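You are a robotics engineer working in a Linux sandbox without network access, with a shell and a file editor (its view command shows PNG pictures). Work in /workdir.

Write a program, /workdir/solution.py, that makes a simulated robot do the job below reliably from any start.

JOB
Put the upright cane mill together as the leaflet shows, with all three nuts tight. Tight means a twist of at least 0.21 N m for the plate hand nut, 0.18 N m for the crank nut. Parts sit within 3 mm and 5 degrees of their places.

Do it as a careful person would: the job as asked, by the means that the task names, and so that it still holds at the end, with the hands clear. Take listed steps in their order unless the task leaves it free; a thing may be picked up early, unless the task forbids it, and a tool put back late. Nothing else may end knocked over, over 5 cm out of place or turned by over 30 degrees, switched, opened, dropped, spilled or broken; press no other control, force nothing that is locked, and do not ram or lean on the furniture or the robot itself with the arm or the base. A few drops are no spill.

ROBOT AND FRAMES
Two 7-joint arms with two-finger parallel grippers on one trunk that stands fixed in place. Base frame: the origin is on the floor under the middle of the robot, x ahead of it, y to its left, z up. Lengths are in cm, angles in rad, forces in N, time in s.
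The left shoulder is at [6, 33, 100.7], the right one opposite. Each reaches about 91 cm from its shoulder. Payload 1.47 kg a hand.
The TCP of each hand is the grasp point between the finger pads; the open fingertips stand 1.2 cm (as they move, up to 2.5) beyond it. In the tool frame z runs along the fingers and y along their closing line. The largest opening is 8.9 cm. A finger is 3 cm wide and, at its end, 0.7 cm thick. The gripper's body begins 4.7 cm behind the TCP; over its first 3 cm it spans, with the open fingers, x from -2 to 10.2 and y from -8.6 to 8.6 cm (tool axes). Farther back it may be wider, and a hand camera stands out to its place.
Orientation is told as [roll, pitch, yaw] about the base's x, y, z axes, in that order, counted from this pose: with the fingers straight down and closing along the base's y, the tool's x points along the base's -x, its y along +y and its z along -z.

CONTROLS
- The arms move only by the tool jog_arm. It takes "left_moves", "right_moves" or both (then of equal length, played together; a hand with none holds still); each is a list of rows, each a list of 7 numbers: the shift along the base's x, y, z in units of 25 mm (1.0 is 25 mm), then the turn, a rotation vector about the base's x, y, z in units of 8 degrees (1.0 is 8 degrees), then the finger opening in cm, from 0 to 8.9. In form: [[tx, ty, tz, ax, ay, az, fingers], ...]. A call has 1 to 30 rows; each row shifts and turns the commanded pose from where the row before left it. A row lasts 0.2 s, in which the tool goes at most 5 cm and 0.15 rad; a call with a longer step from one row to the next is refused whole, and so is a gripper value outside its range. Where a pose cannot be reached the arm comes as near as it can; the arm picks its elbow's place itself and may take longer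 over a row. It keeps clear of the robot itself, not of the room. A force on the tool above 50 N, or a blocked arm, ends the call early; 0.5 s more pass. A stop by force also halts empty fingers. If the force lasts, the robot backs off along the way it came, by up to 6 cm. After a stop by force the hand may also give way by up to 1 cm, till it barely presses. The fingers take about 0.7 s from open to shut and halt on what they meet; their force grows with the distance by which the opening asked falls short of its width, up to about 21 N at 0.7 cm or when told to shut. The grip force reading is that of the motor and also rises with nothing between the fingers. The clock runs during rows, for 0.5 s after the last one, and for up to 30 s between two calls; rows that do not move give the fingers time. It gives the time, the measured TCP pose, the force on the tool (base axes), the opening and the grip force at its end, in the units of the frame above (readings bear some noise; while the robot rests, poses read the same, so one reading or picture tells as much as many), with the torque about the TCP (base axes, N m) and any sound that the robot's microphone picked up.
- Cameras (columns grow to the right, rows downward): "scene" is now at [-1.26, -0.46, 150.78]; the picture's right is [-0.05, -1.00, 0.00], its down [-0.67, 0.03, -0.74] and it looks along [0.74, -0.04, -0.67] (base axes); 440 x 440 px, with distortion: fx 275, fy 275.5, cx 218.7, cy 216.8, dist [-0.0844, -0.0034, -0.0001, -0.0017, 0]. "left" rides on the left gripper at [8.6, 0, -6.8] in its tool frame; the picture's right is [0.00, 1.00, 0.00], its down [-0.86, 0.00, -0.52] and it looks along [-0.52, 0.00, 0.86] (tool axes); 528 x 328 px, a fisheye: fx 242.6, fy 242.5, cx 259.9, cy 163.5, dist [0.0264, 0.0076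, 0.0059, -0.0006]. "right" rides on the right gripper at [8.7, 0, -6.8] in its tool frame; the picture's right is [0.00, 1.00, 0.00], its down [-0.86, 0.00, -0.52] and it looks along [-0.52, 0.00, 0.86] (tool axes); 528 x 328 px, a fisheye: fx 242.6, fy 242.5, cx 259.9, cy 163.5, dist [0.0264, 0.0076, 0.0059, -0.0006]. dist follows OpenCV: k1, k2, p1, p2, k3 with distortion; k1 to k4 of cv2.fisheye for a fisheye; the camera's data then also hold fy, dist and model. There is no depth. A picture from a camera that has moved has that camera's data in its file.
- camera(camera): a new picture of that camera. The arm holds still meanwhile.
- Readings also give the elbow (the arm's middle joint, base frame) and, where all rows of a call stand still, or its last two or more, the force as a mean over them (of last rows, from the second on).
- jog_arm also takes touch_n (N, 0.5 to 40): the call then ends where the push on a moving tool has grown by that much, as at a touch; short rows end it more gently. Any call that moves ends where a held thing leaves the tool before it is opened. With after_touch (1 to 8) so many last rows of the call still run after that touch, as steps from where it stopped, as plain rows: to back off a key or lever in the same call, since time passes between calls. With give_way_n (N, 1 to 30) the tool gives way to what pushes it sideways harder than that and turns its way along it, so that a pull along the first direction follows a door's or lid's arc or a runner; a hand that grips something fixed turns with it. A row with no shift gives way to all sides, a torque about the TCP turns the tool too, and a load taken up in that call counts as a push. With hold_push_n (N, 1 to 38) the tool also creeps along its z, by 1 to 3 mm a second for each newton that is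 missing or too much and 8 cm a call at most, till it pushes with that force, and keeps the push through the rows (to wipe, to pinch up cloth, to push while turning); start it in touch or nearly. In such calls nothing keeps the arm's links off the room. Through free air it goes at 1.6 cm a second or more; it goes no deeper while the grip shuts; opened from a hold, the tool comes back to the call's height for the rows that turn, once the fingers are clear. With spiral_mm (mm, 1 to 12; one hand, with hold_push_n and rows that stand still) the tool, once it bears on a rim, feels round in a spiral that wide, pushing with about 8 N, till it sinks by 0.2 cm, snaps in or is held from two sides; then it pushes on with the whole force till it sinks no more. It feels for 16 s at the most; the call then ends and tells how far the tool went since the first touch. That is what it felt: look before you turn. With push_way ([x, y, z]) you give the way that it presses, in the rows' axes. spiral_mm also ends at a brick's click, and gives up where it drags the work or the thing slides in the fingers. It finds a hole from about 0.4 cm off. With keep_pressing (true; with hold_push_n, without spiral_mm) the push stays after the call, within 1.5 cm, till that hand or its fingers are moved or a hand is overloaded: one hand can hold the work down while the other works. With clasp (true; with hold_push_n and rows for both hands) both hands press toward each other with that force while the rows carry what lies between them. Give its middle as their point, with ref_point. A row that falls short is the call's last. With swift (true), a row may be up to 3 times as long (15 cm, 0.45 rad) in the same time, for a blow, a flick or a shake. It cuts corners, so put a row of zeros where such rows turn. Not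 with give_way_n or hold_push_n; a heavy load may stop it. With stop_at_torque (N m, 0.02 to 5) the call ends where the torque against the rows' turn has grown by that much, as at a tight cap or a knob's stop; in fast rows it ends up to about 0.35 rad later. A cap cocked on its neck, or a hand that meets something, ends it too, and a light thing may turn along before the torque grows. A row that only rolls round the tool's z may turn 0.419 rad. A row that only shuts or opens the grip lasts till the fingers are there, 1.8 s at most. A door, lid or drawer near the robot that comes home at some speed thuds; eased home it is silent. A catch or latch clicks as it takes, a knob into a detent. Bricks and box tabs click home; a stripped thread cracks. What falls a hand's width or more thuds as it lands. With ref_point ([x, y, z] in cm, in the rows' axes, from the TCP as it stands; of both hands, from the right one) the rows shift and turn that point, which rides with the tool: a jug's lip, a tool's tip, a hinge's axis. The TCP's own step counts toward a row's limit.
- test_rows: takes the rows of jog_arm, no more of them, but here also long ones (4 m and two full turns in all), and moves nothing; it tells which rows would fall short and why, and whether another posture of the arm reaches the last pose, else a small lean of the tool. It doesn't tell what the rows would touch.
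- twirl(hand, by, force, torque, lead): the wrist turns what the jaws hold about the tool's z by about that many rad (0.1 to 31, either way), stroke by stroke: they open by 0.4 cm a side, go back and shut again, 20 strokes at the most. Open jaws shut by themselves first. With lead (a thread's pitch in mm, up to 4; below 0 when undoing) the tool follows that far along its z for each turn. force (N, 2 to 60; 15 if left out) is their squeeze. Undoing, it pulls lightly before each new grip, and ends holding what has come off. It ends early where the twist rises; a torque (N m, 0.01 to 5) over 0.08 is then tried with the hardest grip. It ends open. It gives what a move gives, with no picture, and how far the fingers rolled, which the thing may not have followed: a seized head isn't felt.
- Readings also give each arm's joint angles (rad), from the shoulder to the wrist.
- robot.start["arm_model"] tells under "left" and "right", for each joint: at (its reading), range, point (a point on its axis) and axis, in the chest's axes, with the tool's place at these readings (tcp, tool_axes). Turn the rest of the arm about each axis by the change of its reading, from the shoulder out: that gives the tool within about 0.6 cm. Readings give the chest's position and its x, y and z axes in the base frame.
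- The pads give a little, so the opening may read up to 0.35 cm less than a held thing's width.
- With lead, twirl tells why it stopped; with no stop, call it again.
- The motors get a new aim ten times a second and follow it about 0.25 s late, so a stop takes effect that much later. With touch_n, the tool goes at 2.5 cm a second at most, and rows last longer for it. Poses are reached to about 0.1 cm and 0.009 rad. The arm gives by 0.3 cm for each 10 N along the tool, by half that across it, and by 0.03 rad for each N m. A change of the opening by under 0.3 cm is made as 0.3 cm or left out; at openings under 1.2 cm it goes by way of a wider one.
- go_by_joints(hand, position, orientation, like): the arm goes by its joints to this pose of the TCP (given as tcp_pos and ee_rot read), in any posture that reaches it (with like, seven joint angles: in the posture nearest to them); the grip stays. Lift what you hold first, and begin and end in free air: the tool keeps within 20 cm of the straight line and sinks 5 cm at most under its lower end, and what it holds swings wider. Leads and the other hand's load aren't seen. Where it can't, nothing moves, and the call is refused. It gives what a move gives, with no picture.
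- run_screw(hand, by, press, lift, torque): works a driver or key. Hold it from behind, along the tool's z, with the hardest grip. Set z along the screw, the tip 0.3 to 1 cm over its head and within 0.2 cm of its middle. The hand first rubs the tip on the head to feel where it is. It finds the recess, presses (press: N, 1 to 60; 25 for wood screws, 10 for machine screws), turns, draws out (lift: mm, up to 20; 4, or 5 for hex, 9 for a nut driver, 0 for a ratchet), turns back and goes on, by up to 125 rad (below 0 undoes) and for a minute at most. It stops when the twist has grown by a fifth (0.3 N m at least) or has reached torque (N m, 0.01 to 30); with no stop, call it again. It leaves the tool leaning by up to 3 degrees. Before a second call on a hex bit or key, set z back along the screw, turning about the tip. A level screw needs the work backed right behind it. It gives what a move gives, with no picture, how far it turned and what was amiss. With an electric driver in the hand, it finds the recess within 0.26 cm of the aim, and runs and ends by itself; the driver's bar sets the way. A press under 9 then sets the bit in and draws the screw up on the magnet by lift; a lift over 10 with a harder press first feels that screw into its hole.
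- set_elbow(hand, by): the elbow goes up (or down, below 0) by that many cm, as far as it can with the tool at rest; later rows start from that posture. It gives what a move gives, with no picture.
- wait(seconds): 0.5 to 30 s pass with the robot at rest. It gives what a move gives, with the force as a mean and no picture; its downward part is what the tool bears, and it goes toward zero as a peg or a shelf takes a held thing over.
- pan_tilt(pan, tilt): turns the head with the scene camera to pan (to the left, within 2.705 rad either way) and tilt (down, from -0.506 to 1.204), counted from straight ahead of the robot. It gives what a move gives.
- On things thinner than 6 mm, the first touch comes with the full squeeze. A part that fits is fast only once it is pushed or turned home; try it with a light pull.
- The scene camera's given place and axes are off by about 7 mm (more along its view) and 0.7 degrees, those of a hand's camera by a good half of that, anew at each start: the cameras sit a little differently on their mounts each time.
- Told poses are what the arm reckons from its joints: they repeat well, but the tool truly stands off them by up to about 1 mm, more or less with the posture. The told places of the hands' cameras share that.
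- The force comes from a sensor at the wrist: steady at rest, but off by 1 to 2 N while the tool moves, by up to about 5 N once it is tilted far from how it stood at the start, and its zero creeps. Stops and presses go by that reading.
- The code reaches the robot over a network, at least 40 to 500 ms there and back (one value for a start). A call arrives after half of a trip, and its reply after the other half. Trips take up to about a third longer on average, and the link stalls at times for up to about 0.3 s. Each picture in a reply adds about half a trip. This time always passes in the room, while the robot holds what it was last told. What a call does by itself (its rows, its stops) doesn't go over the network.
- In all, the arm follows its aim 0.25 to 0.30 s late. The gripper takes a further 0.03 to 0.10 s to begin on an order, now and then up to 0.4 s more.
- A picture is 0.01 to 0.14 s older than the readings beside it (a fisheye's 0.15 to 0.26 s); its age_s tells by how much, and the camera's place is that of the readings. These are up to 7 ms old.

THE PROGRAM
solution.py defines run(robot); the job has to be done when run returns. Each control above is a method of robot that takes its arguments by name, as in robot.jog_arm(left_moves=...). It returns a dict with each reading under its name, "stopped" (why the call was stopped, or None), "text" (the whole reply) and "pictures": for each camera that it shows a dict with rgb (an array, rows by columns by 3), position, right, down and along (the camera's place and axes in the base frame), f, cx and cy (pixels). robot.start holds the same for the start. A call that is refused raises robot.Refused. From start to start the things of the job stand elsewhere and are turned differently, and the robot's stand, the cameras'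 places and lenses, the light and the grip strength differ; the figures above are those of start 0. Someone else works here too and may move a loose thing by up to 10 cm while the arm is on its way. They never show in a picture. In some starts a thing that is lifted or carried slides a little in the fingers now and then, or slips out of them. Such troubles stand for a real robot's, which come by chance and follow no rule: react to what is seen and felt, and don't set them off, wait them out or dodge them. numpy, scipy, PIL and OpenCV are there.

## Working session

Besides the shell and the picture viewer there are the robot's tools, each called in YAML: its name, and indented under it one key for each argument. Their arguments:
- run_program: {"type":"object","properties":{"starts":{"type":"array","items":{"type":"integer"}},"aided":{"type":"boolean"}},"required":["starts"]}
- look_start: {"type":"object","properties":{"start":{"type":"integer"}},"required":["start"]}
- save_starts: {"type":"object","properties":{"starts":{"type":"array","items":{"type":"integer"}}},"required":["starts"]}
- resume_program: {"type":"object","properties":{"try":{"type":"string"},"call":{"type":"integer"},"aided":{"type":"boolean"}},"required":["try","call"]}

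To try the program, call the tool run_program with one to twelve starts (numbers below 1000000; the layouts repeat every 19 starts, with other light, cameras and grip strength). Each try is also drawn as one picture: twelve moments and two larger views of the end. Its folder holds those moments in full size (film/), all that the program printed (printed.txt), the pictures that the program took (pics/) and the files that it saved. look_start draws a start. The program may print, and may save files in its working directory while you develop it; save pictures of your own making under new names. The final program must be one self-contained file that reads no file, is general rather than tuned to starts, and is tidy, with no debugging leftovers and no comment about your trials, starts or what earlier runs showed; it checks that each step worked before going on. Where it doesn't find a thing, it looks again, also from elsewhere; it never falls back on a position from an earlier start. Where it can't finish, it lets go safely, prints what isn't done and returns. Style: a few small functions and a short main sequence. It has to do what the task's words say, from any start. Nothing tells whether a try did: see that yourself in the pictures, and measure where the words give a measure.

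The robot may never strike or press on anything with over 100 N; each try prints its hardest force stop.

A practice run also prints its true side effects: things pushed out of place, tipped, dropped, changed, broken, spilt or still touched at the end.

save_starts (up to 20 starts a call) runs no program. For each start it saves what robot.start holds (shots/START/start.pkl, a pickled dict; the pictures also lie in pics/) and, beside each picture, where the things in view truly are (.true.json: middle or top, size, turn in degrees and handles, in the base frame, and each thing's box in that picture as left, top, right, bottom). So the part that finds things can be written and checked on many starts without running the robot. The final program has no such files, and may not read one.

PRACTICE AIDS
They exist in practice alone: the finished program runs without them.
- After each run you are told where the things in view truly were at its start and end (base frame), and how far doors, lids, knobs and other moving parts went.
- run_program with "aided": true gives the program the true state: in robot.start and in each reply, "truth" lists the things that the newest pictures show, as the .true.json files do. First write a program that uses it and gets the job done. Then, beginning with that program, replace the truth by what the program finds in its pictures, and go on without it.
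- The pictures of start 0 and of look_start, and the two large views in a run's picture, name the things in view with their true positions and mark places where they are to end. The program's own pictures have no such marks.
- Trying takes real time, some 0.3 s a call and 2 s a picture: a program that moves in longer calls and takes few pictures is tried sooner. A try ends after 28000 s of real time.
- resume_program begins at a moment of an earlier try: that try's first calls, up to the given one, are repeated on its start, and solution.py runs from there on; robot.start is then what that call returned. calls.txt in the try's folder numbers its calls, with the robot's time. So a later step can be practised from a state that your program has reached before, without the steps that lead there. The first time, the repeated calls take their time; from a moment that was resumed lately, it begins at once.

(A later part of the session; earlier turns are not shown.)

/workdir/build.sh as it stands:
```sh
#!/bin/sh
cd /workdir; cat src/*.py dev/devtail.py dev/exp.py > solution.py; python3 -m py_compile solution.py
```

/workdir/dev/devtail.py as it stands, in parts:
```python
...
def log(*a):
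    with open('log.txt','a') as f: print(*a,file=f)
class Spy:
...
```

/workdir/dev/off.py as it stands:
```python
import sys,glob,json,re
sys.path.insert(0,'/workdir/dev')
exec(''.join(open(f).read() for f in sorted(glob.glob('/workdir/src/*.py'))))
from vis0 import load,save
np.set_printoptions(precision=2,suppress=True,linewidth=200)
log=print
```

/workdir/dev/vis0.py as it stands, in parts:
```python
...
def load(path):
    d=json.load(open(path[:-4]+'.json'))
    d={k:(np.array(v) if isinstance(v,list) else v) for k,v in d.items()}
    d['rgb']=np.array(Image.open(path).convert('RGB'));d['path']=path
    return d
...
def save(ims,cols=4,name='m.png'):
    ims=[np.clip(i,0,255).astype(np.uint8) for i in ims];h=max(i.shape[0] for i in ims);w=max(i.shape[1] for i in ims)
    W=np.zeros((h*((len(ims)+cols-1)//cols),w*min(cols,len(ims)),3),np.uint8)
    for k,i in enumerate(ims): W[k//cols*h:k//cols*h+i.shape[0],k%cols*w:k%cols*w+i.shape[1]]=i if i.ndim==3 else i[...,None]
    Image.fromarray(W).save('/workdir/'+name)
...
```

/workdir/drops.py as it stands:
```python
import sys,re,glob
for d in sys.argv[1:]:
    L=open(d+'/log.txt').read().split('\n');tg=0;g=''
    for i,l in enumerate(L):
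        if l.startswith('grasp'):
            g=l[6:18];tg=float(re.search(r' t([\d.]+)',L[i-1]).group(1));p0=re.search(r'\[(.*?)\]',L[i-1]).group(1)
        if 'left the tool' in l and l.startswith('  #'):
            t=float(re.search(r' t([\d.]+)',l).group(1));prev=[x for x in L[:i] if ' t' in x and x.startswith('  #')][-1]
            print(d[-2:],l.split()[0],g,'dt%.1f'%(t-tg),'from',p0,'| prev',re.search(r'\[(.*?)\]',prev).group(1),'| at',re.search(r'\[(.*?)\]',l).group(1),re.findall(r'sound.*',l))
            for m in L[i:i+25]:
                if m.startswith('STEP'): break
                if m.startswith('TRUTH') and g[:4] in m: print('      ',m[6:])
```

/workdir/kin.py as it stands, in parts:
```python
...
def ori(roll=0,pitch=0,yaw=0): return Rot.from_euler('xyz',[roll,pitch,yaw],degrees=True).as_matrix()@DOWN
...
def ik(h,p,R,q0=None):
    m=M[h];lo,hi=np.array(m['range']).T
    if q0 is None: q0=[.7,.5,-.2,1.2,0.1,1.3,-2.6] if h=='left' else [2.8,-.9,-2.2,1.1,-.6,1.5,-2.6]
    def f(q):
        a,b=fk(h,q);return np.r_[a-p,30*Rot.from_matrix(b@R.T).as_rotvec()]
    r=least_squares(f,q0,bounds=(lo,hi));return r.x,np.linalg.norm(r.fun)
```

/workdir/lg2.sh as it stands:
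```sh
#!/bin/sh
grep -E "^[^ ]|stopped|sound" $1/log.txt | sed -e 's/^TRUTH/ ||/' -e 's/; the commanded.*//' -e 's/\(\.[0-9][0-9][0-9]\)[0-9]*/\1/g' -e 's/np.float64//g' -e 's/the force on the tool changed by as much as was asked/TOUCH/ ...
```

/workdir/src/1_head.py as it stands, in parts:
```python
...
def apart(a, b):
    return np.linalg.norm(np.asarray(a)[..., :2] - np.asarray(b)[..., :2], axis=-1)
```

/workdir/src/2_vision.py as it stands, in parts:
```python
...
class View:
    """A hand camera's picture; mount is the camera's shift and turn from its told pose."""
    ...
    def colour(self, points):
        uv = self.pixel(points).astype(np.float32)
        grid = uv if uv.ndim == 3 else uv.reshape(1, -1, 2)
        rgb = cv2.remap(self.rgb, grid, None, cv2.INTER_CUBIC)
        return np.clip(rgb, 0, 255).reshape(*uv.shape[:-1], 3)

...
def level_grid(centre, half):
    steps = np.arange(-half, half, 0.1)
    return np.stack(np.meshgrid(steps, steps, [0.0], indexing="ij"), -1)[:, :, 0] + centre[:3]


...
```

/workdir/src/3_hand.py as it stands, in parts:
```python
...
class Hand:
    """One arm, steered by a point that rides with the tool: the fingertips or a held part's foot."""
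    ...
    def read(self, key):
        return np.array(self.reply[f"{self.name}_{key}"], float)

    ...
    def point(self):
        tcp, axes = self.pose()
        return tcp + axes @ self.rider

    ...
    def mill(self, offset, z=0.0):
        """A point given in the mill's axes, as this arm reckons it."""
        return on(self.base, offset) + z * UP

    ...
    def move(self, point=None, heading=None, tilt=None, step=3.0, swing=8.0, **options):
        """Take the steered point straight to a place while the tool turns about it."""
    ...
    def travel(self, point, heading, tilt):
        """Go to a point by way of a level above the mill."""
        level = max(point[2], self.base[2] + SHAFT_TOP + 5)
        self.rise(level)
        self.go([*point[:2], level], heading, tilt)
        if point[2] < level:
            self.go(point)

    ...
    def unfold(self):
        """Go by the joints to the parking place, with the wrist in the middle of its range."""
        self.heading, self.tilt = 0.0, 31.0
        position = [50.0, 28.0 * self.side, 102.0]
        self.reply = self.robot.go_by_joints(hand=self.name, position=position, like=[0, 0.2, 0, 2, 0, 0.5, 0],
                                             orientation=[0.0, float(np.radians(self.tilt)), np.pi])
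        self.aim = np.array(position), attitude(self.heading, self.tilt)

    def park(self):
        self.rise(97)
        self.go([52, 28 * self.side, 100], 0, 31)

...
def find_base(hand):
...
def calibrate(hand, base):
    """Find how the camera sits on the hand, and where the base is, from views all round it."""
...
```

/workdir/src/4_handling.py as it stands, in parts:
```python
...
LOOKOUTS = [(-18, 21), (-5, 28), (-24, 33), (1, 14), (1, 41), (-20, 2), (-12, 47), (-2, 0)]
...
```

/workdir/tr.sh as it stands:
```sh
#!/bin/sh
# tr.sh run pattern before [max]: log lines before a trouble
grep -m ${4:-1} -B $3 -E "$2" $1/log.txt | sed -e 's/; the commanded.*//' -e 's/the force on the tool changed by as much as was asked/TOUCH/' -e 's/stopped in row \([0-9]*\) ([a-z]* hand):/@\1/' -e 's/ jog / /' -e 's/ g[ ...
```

```bash
cd /workdir && f() { sed -e 's/; the commanded.*//' -e 's/stopped in row \([0-9]*\) ([a-z]* hand):/@\1/' -e 's/ jog / /' -e 's/ g[0-9.]* / /' -e "s/{'stop_at_torque': 0.12}//" | cut -c1-170; }; grep -B7 -A1 -E "^stroke (5|13) " runs/018_start35/log.txt | f | tail -16; echo; grep -h stop_at_torque runs/018_start*/log.txt | grep -oE "stopped in row [0-9]+" | sort | uniq -c | sort -k5 -n | awk '{printf "%s:%s ",$5,$1}'; grep -h stop_at_torque runs/018_start*/log.txt | grep -vc stopped; echo; tail -22 runs/018_start32/log.txt | f | head -12
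```

```text
  #822 r t1708.0 [69.18 -10.11 90.19] [0.015 0.333 2.536] F[0.5 0.2 0.2] T[-0.01 0.09 -0.04] w3.89 
  #823 r t1712.5 [70.67 -11.9 90.45] [-0.007 0.365 -1.483] F[-3.3 -0.8 2.2] T[0.16 -0.02 -0.06] w3.96 
  #824 r t1714.3 [70.17 -12.03 90.49] [-0.026 0.368 -1.482] F[-16.2 -5.6 5.5] T[0.15 0.18 0.16] w2.76 
  #825 r t1715.5 [70.14 -12.02 90.5] [-0.017 0.357 -1.478] F[-1.7 -1.7 2.1] T[0.18 -0.08 -0.01] w2.76  @2 the torque grew by the amount asked
stroke 5 [ 0.11 -0.05  0.52]
  #826 r t1717.1 [70.24 -12.03 90.5] [-0.017 0.357 -1.48] F[-0.4 -1.7 1.7] T[0.16 -0.05 -0.05] w3.89 
--
  #928 r t1916.4 [69.13 -10.79 90.07] [0.003 0.344 3.14] F[-11.0 -0.7 1.8] T[0.11 0.4 0.05] w2.76 
  #929 r t1918.4 [69.13 -10.8 90.07] [0.005 0.344 3.14] F[-0.1 -0.4 0.0] T[0.08 0.0 0.01] w3.89 
wrench [0.03 0.04 0.04 0.06 0.08 0.08 0.07 0.09 0.1  0.09 0.08 0.07 0.07 0.07 0.07 0.06 0.04 0.04 0.05]
  #930 r t1919.8 [69.13 -10.8 90.07] [0.005 0.344 3.14] F[-0.1 -0.4 0.1] T[0.09 0.02 0.01] w3.89 
  #931 r t1923.4 [70.58 -12.04 90.13] [0.0 0.358 -1.491] F[-3.1 -3.0 1.7] T[0.16 -0.06 -0.01] w3.96 
  #932 r t1925.0 [70.08 -11.69 90.16] [-0.005 0.36 -1.48] F[-14.0 -3.4 5.6] T[0.15 0.14 0.08] w2.81 
  #933 r t1926.2 [70.07 -11.68 90.16] [-0.005 0.356 -1.487] F[-2.9 -2.5 2.3] T[0.19 -0.07 -0.06] w2.81  @3 the torque grew by the amount asked
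stroke 13 [ 0.11 -0.05  0.34]
  #934 r t1927.8 [70.07 -11.69 90.16] [-0.005 0.356 -1.488] F[-1.0 -1.6 1.1] T[0.19 -0.12 -0.07] w3.89 

2:29 3:39 4:11 5:12 6:7 7:6 8:5 9:5 10:1 11:2 12:6 13:7 14:1 15:4 17:3 18:1 19:23 243

  #669 r t1270.6 [69.37 4.17 89.78] [-0.002 0.342 -2.44] F[-11.3 -3.7 1.0] T[-0.06 0.01 0.03] w2.76 
  #670 r t1272.5 [69.31 4.24 89.78] [0.0 0.344 -2.529] F[-9.9 -3.1 0.4] T[-0.05 0.05 0.01] w2.76 
  #671 r t1274.4 [69.27 4.32 89.78] [0.002 0.34 -2.62] F[-15.1 -5.0 1.8] T[-0.04 0.04 0.01] w2.76 
  #672 r t1276.3 [69.25 4.38 89.79] [0.002 0.342 -2.709] F[-13.6 -4.3 1.3] T[-0.06 0.06 0.01] w2.76 
  #673 r t1278.2 [69.23 4.46 89.78] [0.004 0.346 -2.793] F[-13.6 -4.4 1.7] T[-0.02 0.14 -0.01] w2.76 
  #674 r t1280.1 [69.17 4.5 89.76] [0.001 0.346 -2.876] F[-16.1 -4.9 2.2] T[-0.2 0.14 0.0] w2.76 
  #675 r t1282.1 [69.17 4.62 89.75] [0.005 0.345 -2.967] F[-16.1 -5.6 2.4] T[-0.02 0.17 -0.01] w2.76 
  #676 r t1283.9 [69.16 4.7 89.78] [0.007 0.347 -3.058] F[-15.9 -4.9 1.9] T[-0.09 0.15 -0.03] w2.76 
  #677 r t1285.8 [69.19 4.76 89.75] [0.009 0.347 -3.141] F[-16.2 -5.5 2.2] T[-0.06 0.13 -0.03] w2.76 
  #678 r t1287.7 [69.19 4.76 89.75] [0.009 0.347 -3.141] F[-0.5 0.1 -1.5] T[-0.01 -0.17 0.0] w3.88 
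wrench [ 0.03  0.    0.01  0.02  0.03  0.   -0.02 -0.    0.01 -0.02 -0.   -0.01 -0.    0.01 -0.    0.02  0.03  0.02  0.03]
  #679 r t1289.0 [69.19 4.76 89.75] [0.009 0.347 -3.141] F[-0.5 0.2 -1.5] T[-0.03 -0.17 0.0] w3.88 
```

```bash
cd /workdir && cat kin.py; grep -h -oE "(left|right) hand out of reach.*" runs/018_start*/log.txt | sed -e 's/approached as far as the arm can//' | cut -c1-150 | head -20; python3 -c "
import pickle
s=pickle.load(open('shots/0/start.pkl','rb'))
for j in s['arm_model']['right']['joints'] if 'joints' in s['arm_model']['right'] else s['arm_model']['right'].items(): print(j)
print([k for k in s])"
```

```text
import numpy as np, pickle
from scipy.spatial.transform import Rotation as Rot
from scipy.optimize import least_squares
DOWN=np.diag([-1.,1.,-1.])
def ori(roll=0,pitch=0,yaw=0): return Rot.from_euler('xyz',[roll,pitch,yaw],degrees=True).as_matrix()@DOWN
M=pickle.load(open('/workdir/shots/0/start.pkl','rb'))['arm_model']
def fk(h,q):
    m=M[h];p=np.array(m['tcp']);R=np.array(m['tool_axes']).T
    for i in range(6,-1,-1):
        a=np.array(m['axis'][i]);Q=Rot.from_rotvec(a/np.linalg.norm(a)*(q[i]-m['at'][i])).as_matrix()
        p=m['point'][i]+Q@(p-m['point'][i]);R=Q@R
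    return p+[0,0,100.7],R
def ik(h,p,R,q0=None):
    m=M[h];lo,hi=np.array(m['range']).T
    if q0 is None: q0=[.7,.5,-.2,1.2,0.1,1.3,-2.6] if h=='left' else [2.8,-.9,-2.2,1.1,-.6,1.5,-2.6]
    def f(q):
        a,b=fk(h,q);return np.r_[a-p,30*Rot.from_matrix(b@R.T).as_rotvec()]
    r=least_squares(f,q0,bounds=(lo,hi));return r.x,np.linalg.norm(r.fun)
right hand out of reach, : row 5 (row 5: joint 1 at its end (1 is at the shoulder); short by 0.9 cm and 0.0 rad)
right hand out of reach, : row 4 (row 4: joint 1 at its end (1 is at the shoulder); short by 0.3 cm and 0.0 rad)
right hand out of reach, : row 2 (row 2: joint 1 at its end (1 is at the shoulder); short by 1.9 cm and 0.0 rad)
right hand out of reach, : row 2 (row 2: joint 1 at its end (1 is at the shoulder); short by 2.6 cm and 0.0 rad)
right hand out of reach, : row 2 (row 2: joint 1 at its end (1 is at the shoulder); short by 2.0 cm and 0.0 rad)
right hand out of reach, : row 2 (row 2: joint 1 at its end (1 is at the shoulder); short by 1.0 cm and 0.0 rad)
right hand out of reach, : row 2 (row 2: joint 1 at its end (1 is at the shoulder); short by 2.1 cm and 0.0 rad)
right hand out of reach, : row 2 (row 2: joint 1 at its end (1 is at the shoulder); short by 1.0 cm and 0.0 rad)
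right hand out of reach, : row 2 (row 2: joint 1 at its end (1 is at the shoulder); short by 1.4 cm and 0.0 rad)
right hand out of reach, : row 2 (row 2: joint 1 at its end (1 is at the shoulder); short by 2.7 cm and 0.0 rad)
right hand out of reach, : row 2 (row 2: joint 1 at its end (1 is at the shoulder); short by 2.0 cm and 0.0 rad)
right hand out of reach, : row 2 (row 2: joint 1 at its end (1 is at the shoulder); short by 0.9 cm and 0.0 rad)
right hand out of reach, : row 2 (row 2: joint 1 at its end (1 is at the shoulder); short by 2.4 cm and 0.0 rad)
right hand out of reach, : row 2 (row 2: joint 1 at its end (1 is at the shoulder); short by 1.3 cm and 0.0 rad)
right hand out of reach, : row 3 (row 3: joint 4 at its end (1 is at the shoulder); short by 0.3 cm and 0.07 rad)
right hand out of reach, : row 3 (row 3: the arm is stretched; short by 0.0 cm and 0.0 rad) the right tool went since the first touch: [-0.02, -0.03, 
right hand out of reach, : row 5 (row 5: joint 1 at its end (1 is at the shoulder); short by 0.6 cm and 0.0 rad)
right hand out of reach, : row 2 (row 2: joint 1 at its end (1 is at the shoulder); short by 1.9 cm and 0.0 rad)
right hand out of reach, : row 2 (row 2: joint 1 at its end (1 is at the shoulder); short by 2.1 cm and 0.0 rad)
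right hand out of reach, : row 2 (row 2: joint 1 at its end (1 is at the shoulder); short by 1.7 cm and 0.0 rad)
('at', [1.41773, -0.53791, -0.82537, 2.09387, -0.3934, 1.44426, -2.41938])
('range', [[-3.05433, 3.05433], [-2.02458, 2.05949], [-3.05433, 3.05433], [-0.05236, 3.15905], [-3.05433, 3.05433], [-1.65806, 3.10669], [-3.05433, 3.05433]])
('point', [[6.0, -33.0, 0.0], [6.0, -33.0, 0.0], [3.71, -47.83, 25.16], [7.99, -45.4, 26.99], [36.14, -24.58, 29.71], [36.14, -24.58, 29.71], [41.86, -19.61, 20.0]])
('axis', [[0.0, 0.0, 1.0], [-0.9883, 0.1524, 0.0], [-0.0781, -0.5063, 0.8588], [-0.5742, 0.7271, 0.3764], [0.745, 0.6546, -0.128], [-0.6604, 0.7509, -0.0041], [0.0013, -0.0043, -1.0]])
('slides', [False, False, False, False, False, False, False])
('tcp', [41.88, -19.67, 5.02])
('tool_axes', [[-1.0, 0.0008, -0.0013], [0.0008, 1.0, -0.0043], [0.0013, -0.0043, -1.0]])
['stopped', 'text', 't', 'left_tcp_pos', 'left_ee_rot', 'left_contact_force', 'left_ft_torque', 'left_width', 'left_grip_force', 'left_joint angles', 'left_elbow', 'right_tcp_pos', 'right_ee_rot', 'right_contact_force', 'right_ft_torque', 'right_width', 'right_grip_force', 'right_joint angles', 'right_elbow', 'chest position', 'chest axes', 'head pan, tilt', 'pictures', 'arm_model']
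```

```bash
cd /workdir
cat > dev/t6.py <<'E'
exec(open('/workdir/dev/off.py').read())
ims=[]
def views(run,lo,hi,c,n=3,half=8):
    c=np.array(c);out=[]
    for f in sorted(glob.glob(f'runs/{run}/pics/*t.png'),key=lambda f:int(f.split('/')[-1].split('_')[0])):
        k=int(f.split('/')[-1].split('_')[0])
        if lo<=k<=hi:
            d=json.load(open(f[:-4]+'.json'));e=np.array(d['position'])
            if all(np.linalg.norm(e-o[1])>3 for o in out) and apart(e,c)<22: out.append((f,e))
    out.sort(key=lambda o:apart(o[1],c))
    for f,e in out[:n]:
        print(f,e);ims.append(cv2.resize(View(load(f),np.zeros(6)).colour(level_grid(c,half))[::-1,::-1],(240,240),interpolation=cv2.INTER_CUBIC))
if __name__=='__main__':
    views('018_start35',215,330,[57,-7,76.4])
    views('018_start41',165,230,[60,-4.5,74.7])
    views('018_start37',160,260,[60,-7,74.7])
    views('018_start37',510,600,[73.9,-22.5,75.2],3,4)
    views('018_start40',95,200,[59.6,-13.3,75.2],3,4)
    views('018_start40',420,600,[52,11.6,75.2],3,4)
    save(ims,6)
E
python3 dev/t6.py
```

```text
runs/018_start35/pics/216_left.png [ 62.32  -8.38 107.85]
runs/018_start35/pics/268_left.png [ 53.28  -1.07 109.81]
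runs/018_start35/pics/219_left.png [ 70.62  -3.07 105.6 ]
runs/018_start41/pics/168_left.png [ 62.74  -3.   107.84]
runs/018_start41/pics/183_left.png [ 53.26  -1.18 109.73]
runs/018_start41/pics/188_left.png [ 71.32  -3.13 109.79]
runs/018_start37/pics/166_left.png [59.37 -4.5  99.16]
runs/018_start37/pics/220_left.png [ 70.55  -3.03 105.6 ]
runs/018_start37/pics/244_left.png [ 72.24  -8.03 101.38]
runs/018_start37/pics/517_right.png [ 81.21 -29.45  89.57]
runs/018_start37/pics/514_right.png [ 68.38 -31.04 109.74]
runs/018_start37/pics/511_right.png [ 55.34 -24.03 109.77]
runs/018_start40/pics/097_right.png [ 66.52 -15.32 106.96]
runs/018_start40/pics/101_right.png [ 55.17 -24.01 109.98]
runs/018_start40/pics/107_right.png [ 60.35 -26.05  88.96]
runs/018_start40/pics/430_right.png [ 53.24  -5.15 110.02]
```

View /workdir/m.png

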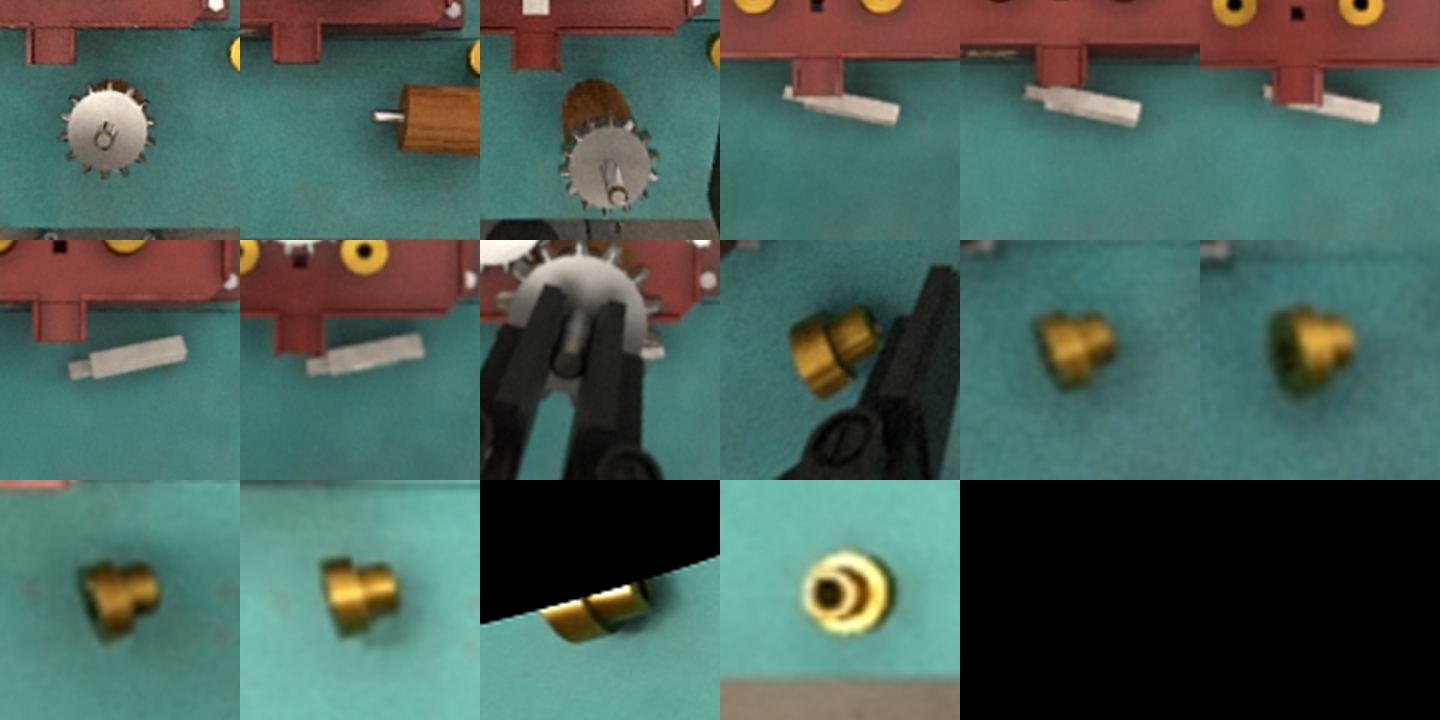

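```bash
cd /workdir && ./lg2.sh runs/018_start42 175 | grep -B17 -m1 "does not go home" | grep -v "#"; echo; python3 - <<'E'
import glob,re,collections,numpy as np
S=collections.defaultdict(list);H=collections.defaultdict(list)
for d in sorted(glob.glob('runs/018_*')):
    L=open(d+'/log.txt').read().split('\n')
    for i,l in enumerate(L):
        if l.startswith('sits'):
            n,v=l[5:].rsplit(' ',1);held=L[i-2].startswith('touch')
            S[n,held].append(float(v))
        if l.startswith('held'):
            m=re.match(r'held (.*?) \[(.*?)\] \[(.*?)\] (\S+) (\S+) (\S+)',l);o=np.array(m[3].split(),float)
            H[m[1]].append([*o,float(m[4]),float(m[5]),float(m[6])])
            if abs(o).max()>.2 or abs(float(m[4]))>2: print(d[-2:],l[5:],L[i+1][6:] if L[i+1].startswith('TRUTH') else '')
for k in sorted(S): print(k,sorted(S[k])[:6],'..',sorted(S[k])[-3:],len(S[k]))
np.set_printoptions(precision=2,suppress=True)
for k in H: print(k,np.median(H[k],0),np.std(H[k],0),np.min(H[k],0)[-1])
E
```

```text
held bush [67.53  0.89 81.61] [-0.11  0.03] 0.0 -0.15 0.6 || brass bush [67.3, 0.8, 77.3] -125.0 0 [76.2, 78.4] || brass bush [67.5, 0.9, 80.5] -78.0 0 [79.4, 81.6]
touch [0.05 0.06 2.23]
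sits bush 0.42 || brass bush [67.3, 0.8, 77.3] -125.0 0 [76.2, 78.4] || brass bush [67.6, 0.9, 79.5] -78.0 0 [78.4, 80.6]
spiral [ 0.43 -0.05  2.08]
touch [ 0.33 -0.18  2.11]
sits bush 0.42 || brass bush [67.3, 0.8, 77.3] -125.0 0 [76.2, 78.4] || brass bush [67.8, 0.7, 79.5] -71.0 1 [78.4, 80.6]
spiral [ 0.36 -0.61  2.04]
touch [ 0.19 -0.71  2.04]
sits bush 0.46 || brass bush [67.4, 0.8, 77.3] -125.0 0 [76.2, 78.4] || brass bush [67.7, 0.2, 79.5] -72.0 0 [78.4, 80.6]
spiral [ 0.32 -1.02  1.98]
touch [ 0.15 -1.15  1.98]
sits bush 0.54 || brass bush [67.4, 0.8, 77.3] -126.0 0 [76.2, 78.4] || brass bush [67.7, -0.3, 79.5] -72.0 0 [78.4, 80.6]
spiral [ 0.37 -1.39  1.95]
TROUBLE the bush does not go home 151

35 crank nut [70.63 -2.98 94.89] [-0.07  0.22] 0.0 -0.13 0.88 crank nut [70.7, -3.0, 94.0] 129.0 0 [93.2, 94.9]
38 cane guide [66.64 -2.99 87.1 ] [ 0.12 -0.28] -1.6 0.04 0.76 cane guide [66.7, -3.0, 83.3] -90.0 0 [79.4, 87.2]
38 roller [67.31 -6.83 88.84] [-0.01 -0.23] 0.0 -0.0 0.49 side roller [67.3, -6.8, 85.9] -104.0 1 [80.3, 91.5]
38 roller [67.45  0.89 88.79] [-0.08 -0.23] -0.0 -0.01 0.49 side roller [67.4, 0.9, 85.9] -101.0 1 [80.3, 91.5]
42 spacer sleeve [ 70.13 -10.7   98.  ] [-0.09  0.22] -0.0 0.02 0.56 spacer sleeve [70.1, -10.7, 94.0] -81.0 1 [90.0, 98.0]
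45 crank nut [70.66 -3.04 94.94] [-0.21 -0.01] 0.0 0.01 0.67 
('bush', False) [0.5, 0.58, 0.62, 0.75, 0.79, 0.79] .. [1.0, 1.0, 1.0] 64
('bush', True) [0.33, 0.33, 0.33, 0.42, 0.42, 0.46] .. [0.71, 0.71, 0.79] 38
('cane guide', False) [0.0, 0.97, 1.03, 1.06, 1.09, 1.09] .. [1.12, 1.12, 1.12] 10
('cane guide', True) [0.0, 0.0, 0.0, 0.0] .. [0.0, 0.0, 0.0] 4
('crank', False) [0.7, 1.02, 1.04, 1.08, 1.1, 1.11] .. [1.11, 1.13, 1.15] 8
('crank nut', False) [0.5, 0.54, 0.54, 0.54, 0.58, 0.62] .. [0.62, 0.67, 0.75] 8
('plate hand nut', False) [0.54, 0.71, 0.83, 0.83, 0.88, 0.92] .. [0.96, 0.96, 0.96] 14
('plate hand nut', True) [0.0, 0.0, 0.04, 0.29, 0.42, 0.46] .. [0.29, 0.42, 0.46] 6
('roller', False) [0.55, 0.55, 0.57, 0.57, 0.57, 0.57] .. [0.65, 0.66, 0.67] 32
('roller', True) [0.0, 0.0, 0.0] .. [0.0, 0.0, 0.0] 3
('spacer sleeve', False) [0.5, 0.62, 0.62, 0.67, 0.71, 0.71] .. [0.92, 0.92, 0.96] 22
('spacer sleeve', True) [0.21, 0.25, 0.38, 0.42, 0.71] .. [0.38, 0.42, 0.71] 5
('top plate', False) [0.53, 0.54, 0.56, 0.64, 0.64, 0.65] .. [0.69, 0.74, 0.75] 11
('top plate', True) [0.28, 0.33, 0.38, 0.4, 0.44, 0.46] .. [0.4, 0.44, 0.46] 6
bush [-0.03  0.02  0.    0.03  1.  ] [0.05 0.09 0.   0.04 0.1 ] 0.56
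cane guide [ 0.04 -0.07 -0.3   0.04  0.76] [0.05 0.1  0.72 0.01 0.07] 0.58
roller [-0.06 -0.04  0.    0.01  0.45] [0.06 0.08 0.   0.01 0.04] 0.38
spacer sleeve [-0.03  0.01  0.    0.02  0.71] [0.05 0.09 0.   0.01 0.19] 0.52
top plate [ 0.02  0.03 -0.2   0.03  0.62] [0.04 0.08 0.28 0.01 0.07] 0.51
plate hand nut [-0.03  0.01  0.    0.02  0.89] [0.05 0.08 0.   0.01 0.07] 0.79
crank [-0.04 -0.01  0.45  0.    0.76] [0.07 0.09 0.62 0.02 0.11] 0.57
crank nut [ 0.01  0.1   0.   -0.15  0.75] [0.12 0.11 0.   0.13 0.1 ] 0.6
```

```bash
cd /workdir && cat >> dev/off.py <<'E'
def logged(d):
    """lines of a log with the picture that was last taken"""
    fs=sorted([f for f in glob.glob(d+'/pics/*.png') if not f.split('/')[-1].startswith('000')],key=lambda f:int(f.split('/')[-1].split('_')[0]));k=-1;out=[]
    for l in open(d+'/log.txt').read().split('\n'):
        if re.match(r'  #\d+ camera',l): k+=1
        out.append((l,fs[k] if 0<=k<len(fs) else None))
    return out
E
cat > dev/t7.py <<'E'
exec(open('/workdir/dev/off.py').read())
import collections
S=collections.defaultdict(list)
for d in sorted(glob.glob('runs/018_*')):
    L=logged(d)
    for i,(l,f) in enumerate(L):
        if l.startswith('sits') and not L[i-2][0].startswith('touch'):
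            n,v=l[5:].rsplit(' ',1);S[n].append((float(v),f))
ims=[]
for n,c in (('bush',4),('spacer sleeve',2),('plate hand nut',2),('crank nut',2),('roller',1),('top plate',1),('cane guide',1),('crank',1)):
    for v,f in sorted(S[n])[:c]:
        im=np.ascontiguousarray(load(f)['rgb'][110:310,160:360]);cv2.putText(im,f'{f[14:16]} {v}',(2,12),0,.45,(255,255,0));ims.append(im)
save(ims,7)
E
python3 dev/t7.py
```

```text
(no output)
```

View /workdir/m.png

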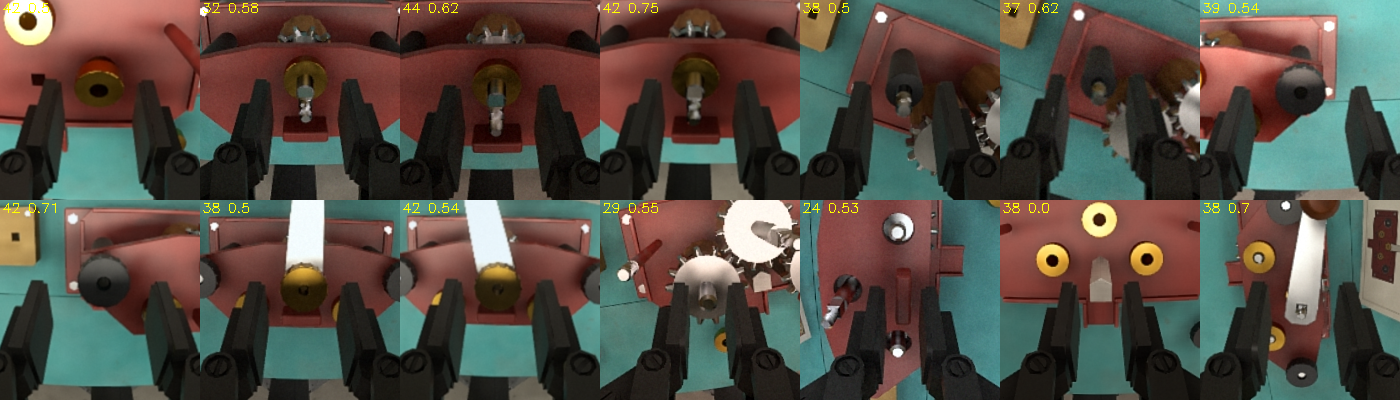

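```bash
cd /workdir && python3 - <<'E'
import glob,re,collections,numpy as np
np.set_printoptions(precision=2,suppress=True)
for d in sorted(glob.glob('runs/01[78]_*')):
    L=open(d+'/log.txt').read().split('\n');R=[]
    for i,l in enumerate(L):
        if l.startswith('held'):
            m=re.match(r'held (.*?) \[(.*?)\] \[(.*?)\] (\S+) (\S+) (\S+)',l);o=np.array(m[3].split(),float);face=np.array(m[2].split(),float)
            for t in L[i+1:i+4]:
                if not t.startswith('TRUTH'): break
                v=[float(x) for x in re.findall(r'-?\d+\.?\d*',t)]
                h={'bush':1.1,'spacer sleeve':4,'cane guide':3.9,'roller':1.1 if 'driv' in t else 2.9,'top plate':-.5,'plate hand nut':.95,'crank':-1.5,'crank nut':.85}[m[1]]
                dz=v[2]+h-face[2]
                if abs(dz)<2 and (abs(dz)>.2 or v[4]>1): print(d[5:8],d[-2:],m[1],'dxy',np.array(v[:2])-face[:2],'dz %.2f'%dz,'tilt',v[4],'seen',o)
E
grep -h -A3 "^crank \[" runs/018_*/log.txt | grep "^crank" | tr '\n' ' '; grep -h "^plate Fit\|^fetch\|^closer crank" runs/018_*/log.txt | sed -e 's/np.float64//g' -e 's/\(\.[0-9][0-9]\)[0-9]*/\1/g' -e 's/Fit(place=array//' -e 's/swell=//;s/quality=//' | sort | tr -s ' ' | paste - - 
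```

```text
017 35 bush dxy [-0.01 -0.05] dz -0.36 tilt 4.0 seen [ 0.26 -0.05]
018 35 spacer sleeve dxy [ 0.05 -0.04] dz 0.04 tilt 2.0 seen [0.08 0.09]
018 35 top plate dxy [-1.62 -0.03] dz 0.02 tilt 7.0 seen [0.11 0.03]
018 38 bush dxy [ 0.   -0.02] dz 0.22 tilt 1.0 seen [-0.05 -0.13]
018 38 spacer sleeve dxy [-0.06 -0.07] dz 0.21 tilt 0.0 seen [-0.11 -0.08]
018 39 bush dxy [-0.03 -0.08] dz 0.29 tilt 1.0 seen [ 0.02 -0.08]
018 39 bush dxy [-0.1  -0.01] dz 0.22 tilt 0.0 seen [-0.03 -0.07]
018 39 bush dxy [-0.06 -0.01] dz 0.32 tilt 0.0 seen [-0.05 -0.06]
018 39 spacer sleeve dxy [-0.03 -0.07] dz 0.28 tilt 0.0 seen [ 0.03 -0.07]
018 39 bush dxy [-0.01 -0.03] dz 0.21 tilt 0.0 seen [-0.   -0.08]
018 39 bush dxy [ 0.08 -0.09] dz 0.29 tilt 0.0 seen [ 0.  -0.1]
018 39 bush dxy [ 0.05 -0.14] dz 0.24 tilt 0.0 seen [-0.04 -0.09]
018 39 plate hand nut dxy [ 0.03 -0.22] dz 0.25 tilt 0.0 seen [-0.01 -0.07]
018 39 plate hand nut dxy [ 0.06 -0.14] dz 0.25 tilt 0.0 seen [ 0.01 -0.05]
018 39 crank dxy [3.78 0.09] dz 0.24 tilt 0.0 seen [-0.01 -0.08]
018 40 bush dxy [ 0.04 -0.02] dz -0.49 tilt 0.0 seen [ 0.11 -0.  ]
018 40 bush dxy [ 0.02 -0.02] dz -0.28 tilt 0.0 seen [-0.01  0.06]
018 40 bush dxy [ 0.06 -0.04] dz -0.22 tilt 2.0 seen [-0.19 -0.16]
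018 40 spacer sleeve dxy [ 0.12 -0.09] dz -0.23 tilt 1.0 seen [-0.06  0.02]
018 41 bush dxy [-0.01  0.05] dz 0.06 tilt 2.0 seen [-0.05  0.19]
018 42 bush dxy [-0.05 -0.05] dz -0.05 tilt 2.0 seen [-0.04  0.2 ]
018 42 bush dxy [-0.05  0.07] dz 0.04 tilt 2.0 seen [-0.03  0.14]
crank [-0.01  0.02  0.  ] crank [-0.01  0.03 -0.01] crank [-0.04  0.02  1.03] crank [-0.05 -0.01  0.87] crank [-0.06 -0.04  0.56] crank [-0.1   0.01  0.19] crank [-0.03 -0.03  0.02] crank [ 0.03 -0.01  0.01] crank [ 0.01 -0.01  2.36] crank [ 0.14  0.2  -0.02] crank [-0.04  0.   -0.02] crank [0.04 0.03 0.02] closer crank ([ 57.07, -39.85, 75.16, -28.87]), (0.00), (0.98))	closer crank ([ 57.84, -23.91, 75.2 , -0.74]), (0.00), (0.86))
closer crank ([ 57.85, -23.84, 75.2 , -0.9 ]), (-0.00), (1.0))	closer crank ([ 57.87, -23.86, 75.19, 0.32]), (-0.03), (0.90))
closer crank ([ 57.99, -23.57, 75.23, -1.02]), (-0.01), (0.90))	closer crank ([ 58.03, -24.15, 74.96, 0.88]), (-0.05), (1.0))
closer crank ([ 58.15, -22.07, 75.18, -15.42]), (-0.00), (1.0))	closer crank ([ 60.95, -18.1 , 75.05, -50.54]), (-0.00), (0.97))
fetch ([ 78.99, -18.25, 75.05, -120.64]), (0.00), (0.97))	fetch ([ 79.94, -24.01, 75.2 , -106.88]), (0.00), (0.90))
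fetch ([ 86.42, -21.51, 75.2 , -103.87]), (-0.00), (0.86))	fetch ([ 74.71, -23.05, 75.19, -82.18]), (-0.02), (0.76))
fetch ([ 76.36, -27.39, 75.23, -84.79]), (-0.03), (0.73))	fetch ([ 78.62, -10.98, 75.18, -94.43]), (-0.00), (1.0))
fetch ([ 80.51, -22.69, 74.96, -97.99]), (-0.04), (0.89))	fetch ([ 81.86, -24.85, 75.16, -78.43]), (-0.00), (0.70))
plate ([ 59.78, 25.68, 74.93, -11.54]), (0.02), (0.95))	plate ([ 62.44, 24.81, 75.01, -10.09]), (-0.15), (0.12))
plate ([57.54, 24.75, 74.99, 6.28]), (0.03), (0.94))	plate ([58.29, 20.13, 74.97, -0.22]), (0.02), (0.96))
plate ([59.74, 27.34, 75. , 19.7 ]), (0.01), (0.95))	plate ([59.93, 24.53, 75.02, -2.45]), (0.02), (0.95))
plate ([59.99, 18.35, 75.01, -6.78]), (0.01), (0.89))	plate ([60.38, 18.89, 74.86, 23.85]), (0.02), (0.92))
plate ([61.67, 24.58, 74.98, -8.61]), (0.01), (0.95))	plate ([61.77, 23.96, 74.88, -4.95]), (0.03), (0.92))
plate ([62.05, 23.5 , 74.99, -5.11]), (0.01), (0.90))	plate ([62.23, 27.25, 74.95, -2.13]), (0.02), (0.95))
plate ([62.45, 23.13, 74.99, -5.59]), (0.00), (0.94))	
```

```bash
cd /workdir
cp dev/exp.py dev/exp_full.py; cat > dev/exp.py <<'E'
def run(robot):
    r=Spy(robot);left,right=Hand(r,'left'),Hand(r,'right')
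    right.unfold();left.unfold()
    def q(h,s): log('Q',h.name[0],s,h.read('joint angles'),h.read('elbow'))
    q(right,'unfold');q(left,'unfold')
    calibrate(right,find_base(right));calibrate(left,right.base)
    for h in right,left:
        q(h,'cal')
        for t in (20,10) if h is right else (20,):
            h.opening=2.7;h.travel(h.mill([0,0,1.5]),0,t);h.move(h.mill([0,0,-.5]),step=.1,touch_n=2)
            log('TOUCH',h.name,t,h.base,h.point()[2]-1.5*np.sin(np.radians(t)),h.mount[:3])
        for k in range(3):
            for x,y in LOOKOUTS[:2 if k!=1 else 8]:
                h.travel(h.mill([x,y*h.side,20]),0,31)
                if k==1 or x==-18: q(h,(x,y))
            h.travel(h.mill([0,-7.8*h.side,19]),-95*h.side,20);q(h,'mill')
        h.park()
E
./build.sh
```

```text
(no output)
```

run_program:
  starts: [29,39,40]
  aided: true

```text
start 29: the program crashed; ended at 99 s after 51 calls; force stops 0; side effects: none; picture: runs/019_start29/film.png
truly, at the start (base frame, cm): brass bush middle [56.9, -20.2, 75.1], turned -61.0 degrees; brass bush middle [52.0, -24.2, 75.1], turned -93.0 degrees; brass bush middle [55.4, -33.7, 75.1], turned -88.0 degrees; brass bush middle [62.3, -19.8, 75.1], turned -89.0 degrees; brass bush middle [63.6, -25.6, 75.1], turned -105.0 degrees; brass bush middle [75.0, -37.3, 75.1], turned -59.0 degrees; driving roller middle [71.0, 37.5, 81.7], turned -90.0 degrees; side roller middle [71.0, 29.0, 79.9], turned -90.0 degrees; side roller middle [71.0, 20.5, 79.9], turned -90.0 degrees; cane guide middle [71.1, 14.2, 78.6], turned -90.0 degrees; spacer sleeve middle [68.0, -45.7, 78.0], turned -70.0 degrees; spacer sleeve middle [60.8, -38.4, 78.0], turned -65.0 degrees; mill top plate middle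 [58.1, 26.1, 75.5], turned -101.0 degrees; mill crank middle [83.0, -26.4, 76.7], turned -80.0 degrees; plate hand nut middle [59.4, -11.4, 74.9], turned -86.0 degrees; plate hand nut middle [70.4, -24.1, 74.9], turned -114.0 degrees
truly, at the end (base frame, cm): brass bush middle [56.9, -20.2, 75.1], turned -61.0 degrees; brass bush middle [52.0, -24.2, 75.1], turned -93.0 degrees; brass bush middle [62.3, -19.8, 75.1], turned -89.0 degrees; brass bush middle [63.6, -25.6, 75.1], turned -105.0 degrees; brass bush middle [75.0, -37.3, 75.1], turned -59.0 degrees; driving roller middle [71.0, 37.5, 81.7], turned -90.0 degrees; side roller middle [71.0, 29.0, 79.9], turned -90.0 degrees; side roller middle [71.0, 20.5, 79.9], turned -90.0 degrees; cane guide middle [71.1, 14.2, 78.6], turned -90.0 degrees; mill top plate middle [58.1, 26.1, 75.5], turned -101.0 degrees; mill crank middle [83.0, -26.4, 76.7], turned -80.0 degrees; plate hand nut middle [59.4, -11.4, 74.9], turned -86.0 degrees; plate hand nut middle [70.4, -24.1, 74.9], turned -114.0 degrees; crank nut middle [66.2, -37.1, 74.9], turned -61.0 degrees; leaflet middle [100.0, -0.5, 87.3], turned -85.0 degrees
Traceback (most recent call last):
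  File "solution.py", line 927, in run
    h.travel(h.mill([0,-7.8*h.side,19]),-95*h.side,20);q(h,'mill')
    ~~~~~~~~^^^^^^^^^^^^^^^^^^^^^^^^^^^^^^^^^^^^^^^^^^
  File "solution.py", line 369, in travel
    self.go([*point[:2], level], heading, tilt)
    ~~~~~~~^^^^^^^^^^^^^^^^^^^^^^^^^^^^^^^^^^^^
  File "solution.py", line 358, in go
    raise Trouble(f"the {self.name} hand fell short of its aim")
<run_path>.Trouble: the right hand fell short of its aim

start 39: the program crashed; ended at 97 s after 51 calls; force stops 0; side effects: none; picture: runs/019_start39/film.png
truly, at the start (base frame, cm): brass bush middle [56.3, -24.1, 75.1], turned -80.0 degrees; brass bush middle [61.2, -16.3, 75.1], turned -75.0 degrees; brass bush middle [52.8, -30.8, 75.1], turned -99.0 degrees; brass bush middle [64.0, -24.2, 75.1], turned -85.0 degrees; brass bush middle [57.8, -29.3, 75.1], turned -103.0 degrees; brass bush middle [65.2, -37.6, 75.1], turned -70.0 degrees; driving roller middle [71.0, 37.5, 81.7], turned -90.0 degrees; side roller middle [71.0, 29.0, 79.9], turned -90.0 degrees; side roller middle [71.0, 20.5, 79.9], turned -90.0 degrees; cane guide middle [71.1, 14.2, 78.6], turned -90.0 degrees; spacer sleeve middle [52.1, -37.6, 78.0], turned -87.0 degrees; spacer sleeve middle [53.8, -41.9, 78.0], turned -124.0 degrees; mill top plate middle [60.1, 24.0, 75.5], turned -94.0 degrees; mill crank middle [79.9, -26.6, 76.7], turned -98.0 degrees; plate hand nut middle [70.0, -23.6, 74.9], turned -89.0 degrees; plate hand nut middle [72.4, -31.1, 74.9], turned -67.0 degrees
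truly, at the end (base frame, cm): brass bush middle [56.3, -24.1, 75.1], turned -80.0 degrees; brass bush middle [61.2, -16.3, 75.1], turned -75.0 degrees; brass bush middle [52.8, -30.8, 75.1], turned -99.0 degrees; brass bush middle [64.0, -24.2, 75.1], turned -85.0 degrees; brass bush middle [57.8, -29.3, 75.1], turned -103.0 degrees; driving roller middle [71.0, 37.5, 81.7], turned -90.0 degrees; side roller middle [71.0, 29.0, 79.9], turned -90.0 degrees; side roller middle [71.0, 20.5, 79.9], turned -90.0 degrees; cane guide middle [71.1, 14.2, 78.6], turned -90.0 degrees; spacer sleeve middle [52.1, -37.6, 78.0], turned -87.0 degrees; mill top plate middle [60.1, 24.0, 75.5], turned -94.0 degrees; mill crank middle [79.9, -26.6, 76.7], turned -98.0 degrees; plate hand nut middle [70.0, -23.6, 74.9], turned -89.0 degrees; plate hand nut middle [72.4, -31.1, 74.9], turned -67.0 degrees; crank nut middle [81.4, -36.7, 74.9], turned -104.0 degrees; leaflet middle [98.9, -1.1, 87.3], turned -89.0 degrees
Traceback (most recent call last):
  File "solution.py", line 927, in run
    h.travel(h.mill([0,-7.8*h.side,19]),-95*h.side,20);q(h,'mill')
    ~~~~~~~~^^^^^^^^^^^^^^^^^^^^^^^^^^^^^^^^^^^^^^^^^^
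  File "solution.py", line 369, in travel
    self.go([*point[:2], level], heading, tilt)
    ~~~~~~~^^^^^^^^^^^^^^^^^^^^^^^^^^^^^^^^^^^^
  File "solution.py", line 358, in go
    raise Trouble(f"the {self.name} hand fell short of its aim")
<run_path>.Trouble: the right hand fell short of its aim

start 40: the program crashed; ended at 102 s after 51 calls; force stops 0; side effects: none; picture: runs/019_start40/film.png
truly, at the start (base frame, cm): brass bush middle [53.2, -13.4, 75.1], turned -113.0 degrees; brass bush middle [54.4, -29.6, 75.1], turned -83.0 degrees; brass bush middle [52.0, -34.4, 75.1], turned -91.0 degrees; brass bush middle [59.7, -14.1, 75.1], turned -72.0 degrees; brass bush middle [62.4, -26.2, 75.1], turned -98.0 degrees; brass bush middle [63.3, -31.3, 75.1], turned -118.0 degrees; driving roller middle [71.0, 37.5, 81.7], turned -90.0 degrees; side roller middle [71.0, 29.0, 79.9], turned -90.0 degrees; side roller middle [71.0, 20.5, 79.9], turned -90.0 degrees; cane guide middle [71.1, 14.2, 78.6], turned -90.0 degrees; spacer sleeve middle [57.6, -40.1, 78.0], turned -121.0 degrees; spacer sleeve middle [63.1, -45.2, 78.0], turned -67.0 degrees; mill top plate middle [55.9, 24.5, 75.5], turned -84.0 degrees; mill crank middle [79.9, -18.1, 76.7], turned -61.0 degrees; plate hand nut middle [67.1, -20.8, 74.9], turned -108.0 degrees; plate hand nut middle [71.1, -30.4, 74.9], turned -58.0 degrees
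truly, at the end (base frame, cm): brass bush middle [53.2, -13.4, 75.1], turned -113.0 degrees; brass bush middle [54.4, -29.6, 75.1], turned -83.0 degrees; brass bush middle [52.0, -34.4, 75.1], turned -91.0 degrees; brass bush middle [59.7, -14.1, 75.1], turned -72.0 degrees; brass bush middle [62.4, -26.2, 75.1], turned -98.0 degrees; brass bush middle [63.3, -31.3, 75.1], turned -118.0 degrees; driving roller middle [71.0, 37.5, 81.7], turned -90.0 degrees; side roller middle [71.0, 29.0, 79.9], turned -90.0 degrees; side roller middle [71.0, 20.5, 79.9], turned -90.0 degrees; cane guide middle [71.1, 14.2, 78.6], turned -90.0 degrees; mill top plate middle [55.9, 24.5, 75.5], turned -84.0 degrees; mill crank middle [79.9, -18.1, 76.7], turned -61.0 degrees; plate hand nut middle [67.1, -20.8, 74.9], turned -108.0 degrees; plate hand nut middle [71.1, -30.4, 74.9], turned -58.0 degrees; crank nut middle [77.1, -34.0, 74.9], turned -91.0 degrees; leaflet middle [104.7, -6.9, 87.3], turned -89.0 degrees
Traceback (most recent call last):
  File "solution.py", line 927, in run
    h.travel(h.mill([0,-7.8*h.side,19]),-95*h.side,20);q(h,'mill')
    ~~~~~~~~^^^^^^^^^^^^^^^^^^^^^^^^^^^^^^^^^^^^^^^^^^
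  File "solution.py", line 369, in travel
    self.go([*point[:2], level], heading, tilt)
    ~~~~~~~^^^^^^^^^^^^^^^^^^^^^^^^^^^^^^^^^^^^
  File "solution.py", line 358, in go
    raise Trouble(f"the {self.name} hand fell short of its aim")
<run_path>.Trouble: the right hand fell short of its aim
```

```bash
cd /workdir && grep -h ^TOUCH runs/019*/log.txt | cut -c1-100; grep ^Q runs/019_start40/log.txt | head -24 | tr -s ' '
```

```text
TOUCH right 20 [70.8  -2.81 77.38  0.2 ] 77.81300706787856 [ 0.06 -0.28  0.48]
TOUCH right 10 [70.8  -2.81 77.38  0.2 ] 77.81695253834094 [ 0.06 -0.28  0.48]
TOUCH right 20 [70.57 -2.93 77.25  0.09] 77.40216927027274 [ 0.21 -0.02  0.13]
TOUCH right 10 [70.57 -2.93 77.25  0.09] 77.4061102694548 [ 0.21 -0.02  0.13]
TOUCH right 20 [70.62 -3.02 77.52 -0.13] 77.5846722943813 [-0.08  0.29 -0.31]
TOUCH right 10 [70.62 -3.02 77.52 -0.13] 77.62655251711081 [-0.08  0.29 -0.31]
Q r unfold [ 0.14 -0.47 -0. 2.55 -0.14 0.53 0.24] [ -2.5 -34.2 129.2]
Q l unfold [ 0.18 -0.47 -0.05 2.55 -0.18 0.53 0.26] [ -2.38 34.82 129.2 ]
Q r cal [-0.23 -0.47 0.34 2.52 0.18 0.53 -0.01] [ -2.19 -29.32 129.1 ]
Q r (-18, 21) [-0.26 -0.41 0.49 2.53 0.14 0.44 0.13] [ -0.41 -28.69 129.51]
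```

```bash
cd /workdir && tail -2 runs/019_start40/log.txt | cut -c1-400; python3 - <<'E'
from kin import *
np.set_printoptions(precision=2,suppress=True)
for h,s in(('right',-1),('left',1)):
  for q0 in([-1.3,.5,1.6,2.5,0,.5,0],[-1.6,.6,1.8,2.5,0,.5,0],[-1.2,.8,1.6,2.5,-.5,.5,0]):
    print(h,ik(h,np.array([52,28*s,102]),ori(0,31,180),q0))
E
```

```text
  #50 jog r t98.1 [64.41 -31.05 99.48] [0.002 0.541 3.142] F[-0.1 0.1 0.0] T[0.02 -0.01 -0.05] w2.67 g0.0 
  #51 jog r t101.8 [70.32 1.78 98.77] [0.002 0.36 -1.588] F[-0.1 -0.6 0.2] T[0.06 0.01 -0.01] w2.67 g0.1  right hand out of reach, approached as far as the arm can: row 14 (row 14: the arm is stretched; short by 2.3 cm and 0.105 rad)
right (array([-1.9 ,  0.72,  2.19,  2.41, -1.01,  0.86,  0.84]), np.float64(1.2828802571138626e-07))
right (array([-1.89,  0.73,  2.19,  2.41, -1.02,  0.87,  0.85]), np.float64(1.6923824064107712e-07))
right (array([-1.92,  0.71,  2.2 ,  2.41, -0.99,  0.84,  0.83]), np.float64(1.5801720287413726e-07))
left (array([-1.9 ,  0.72,  2.19,  2.41, -1.01,  0.86,  0.84]), np.float64(1.5769803981128037e-07))
left (array([-1.89,  0.73,  2.19,  2.41, -1.02,  0.87,  0.85]), np.float64(1.5066972003014136e-08))
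left (array([-1.93,  0.7 ,  2.21,  2.41, -0.99,  0.84,  0.83]), np.float64(2.039083271900625e-08))
```

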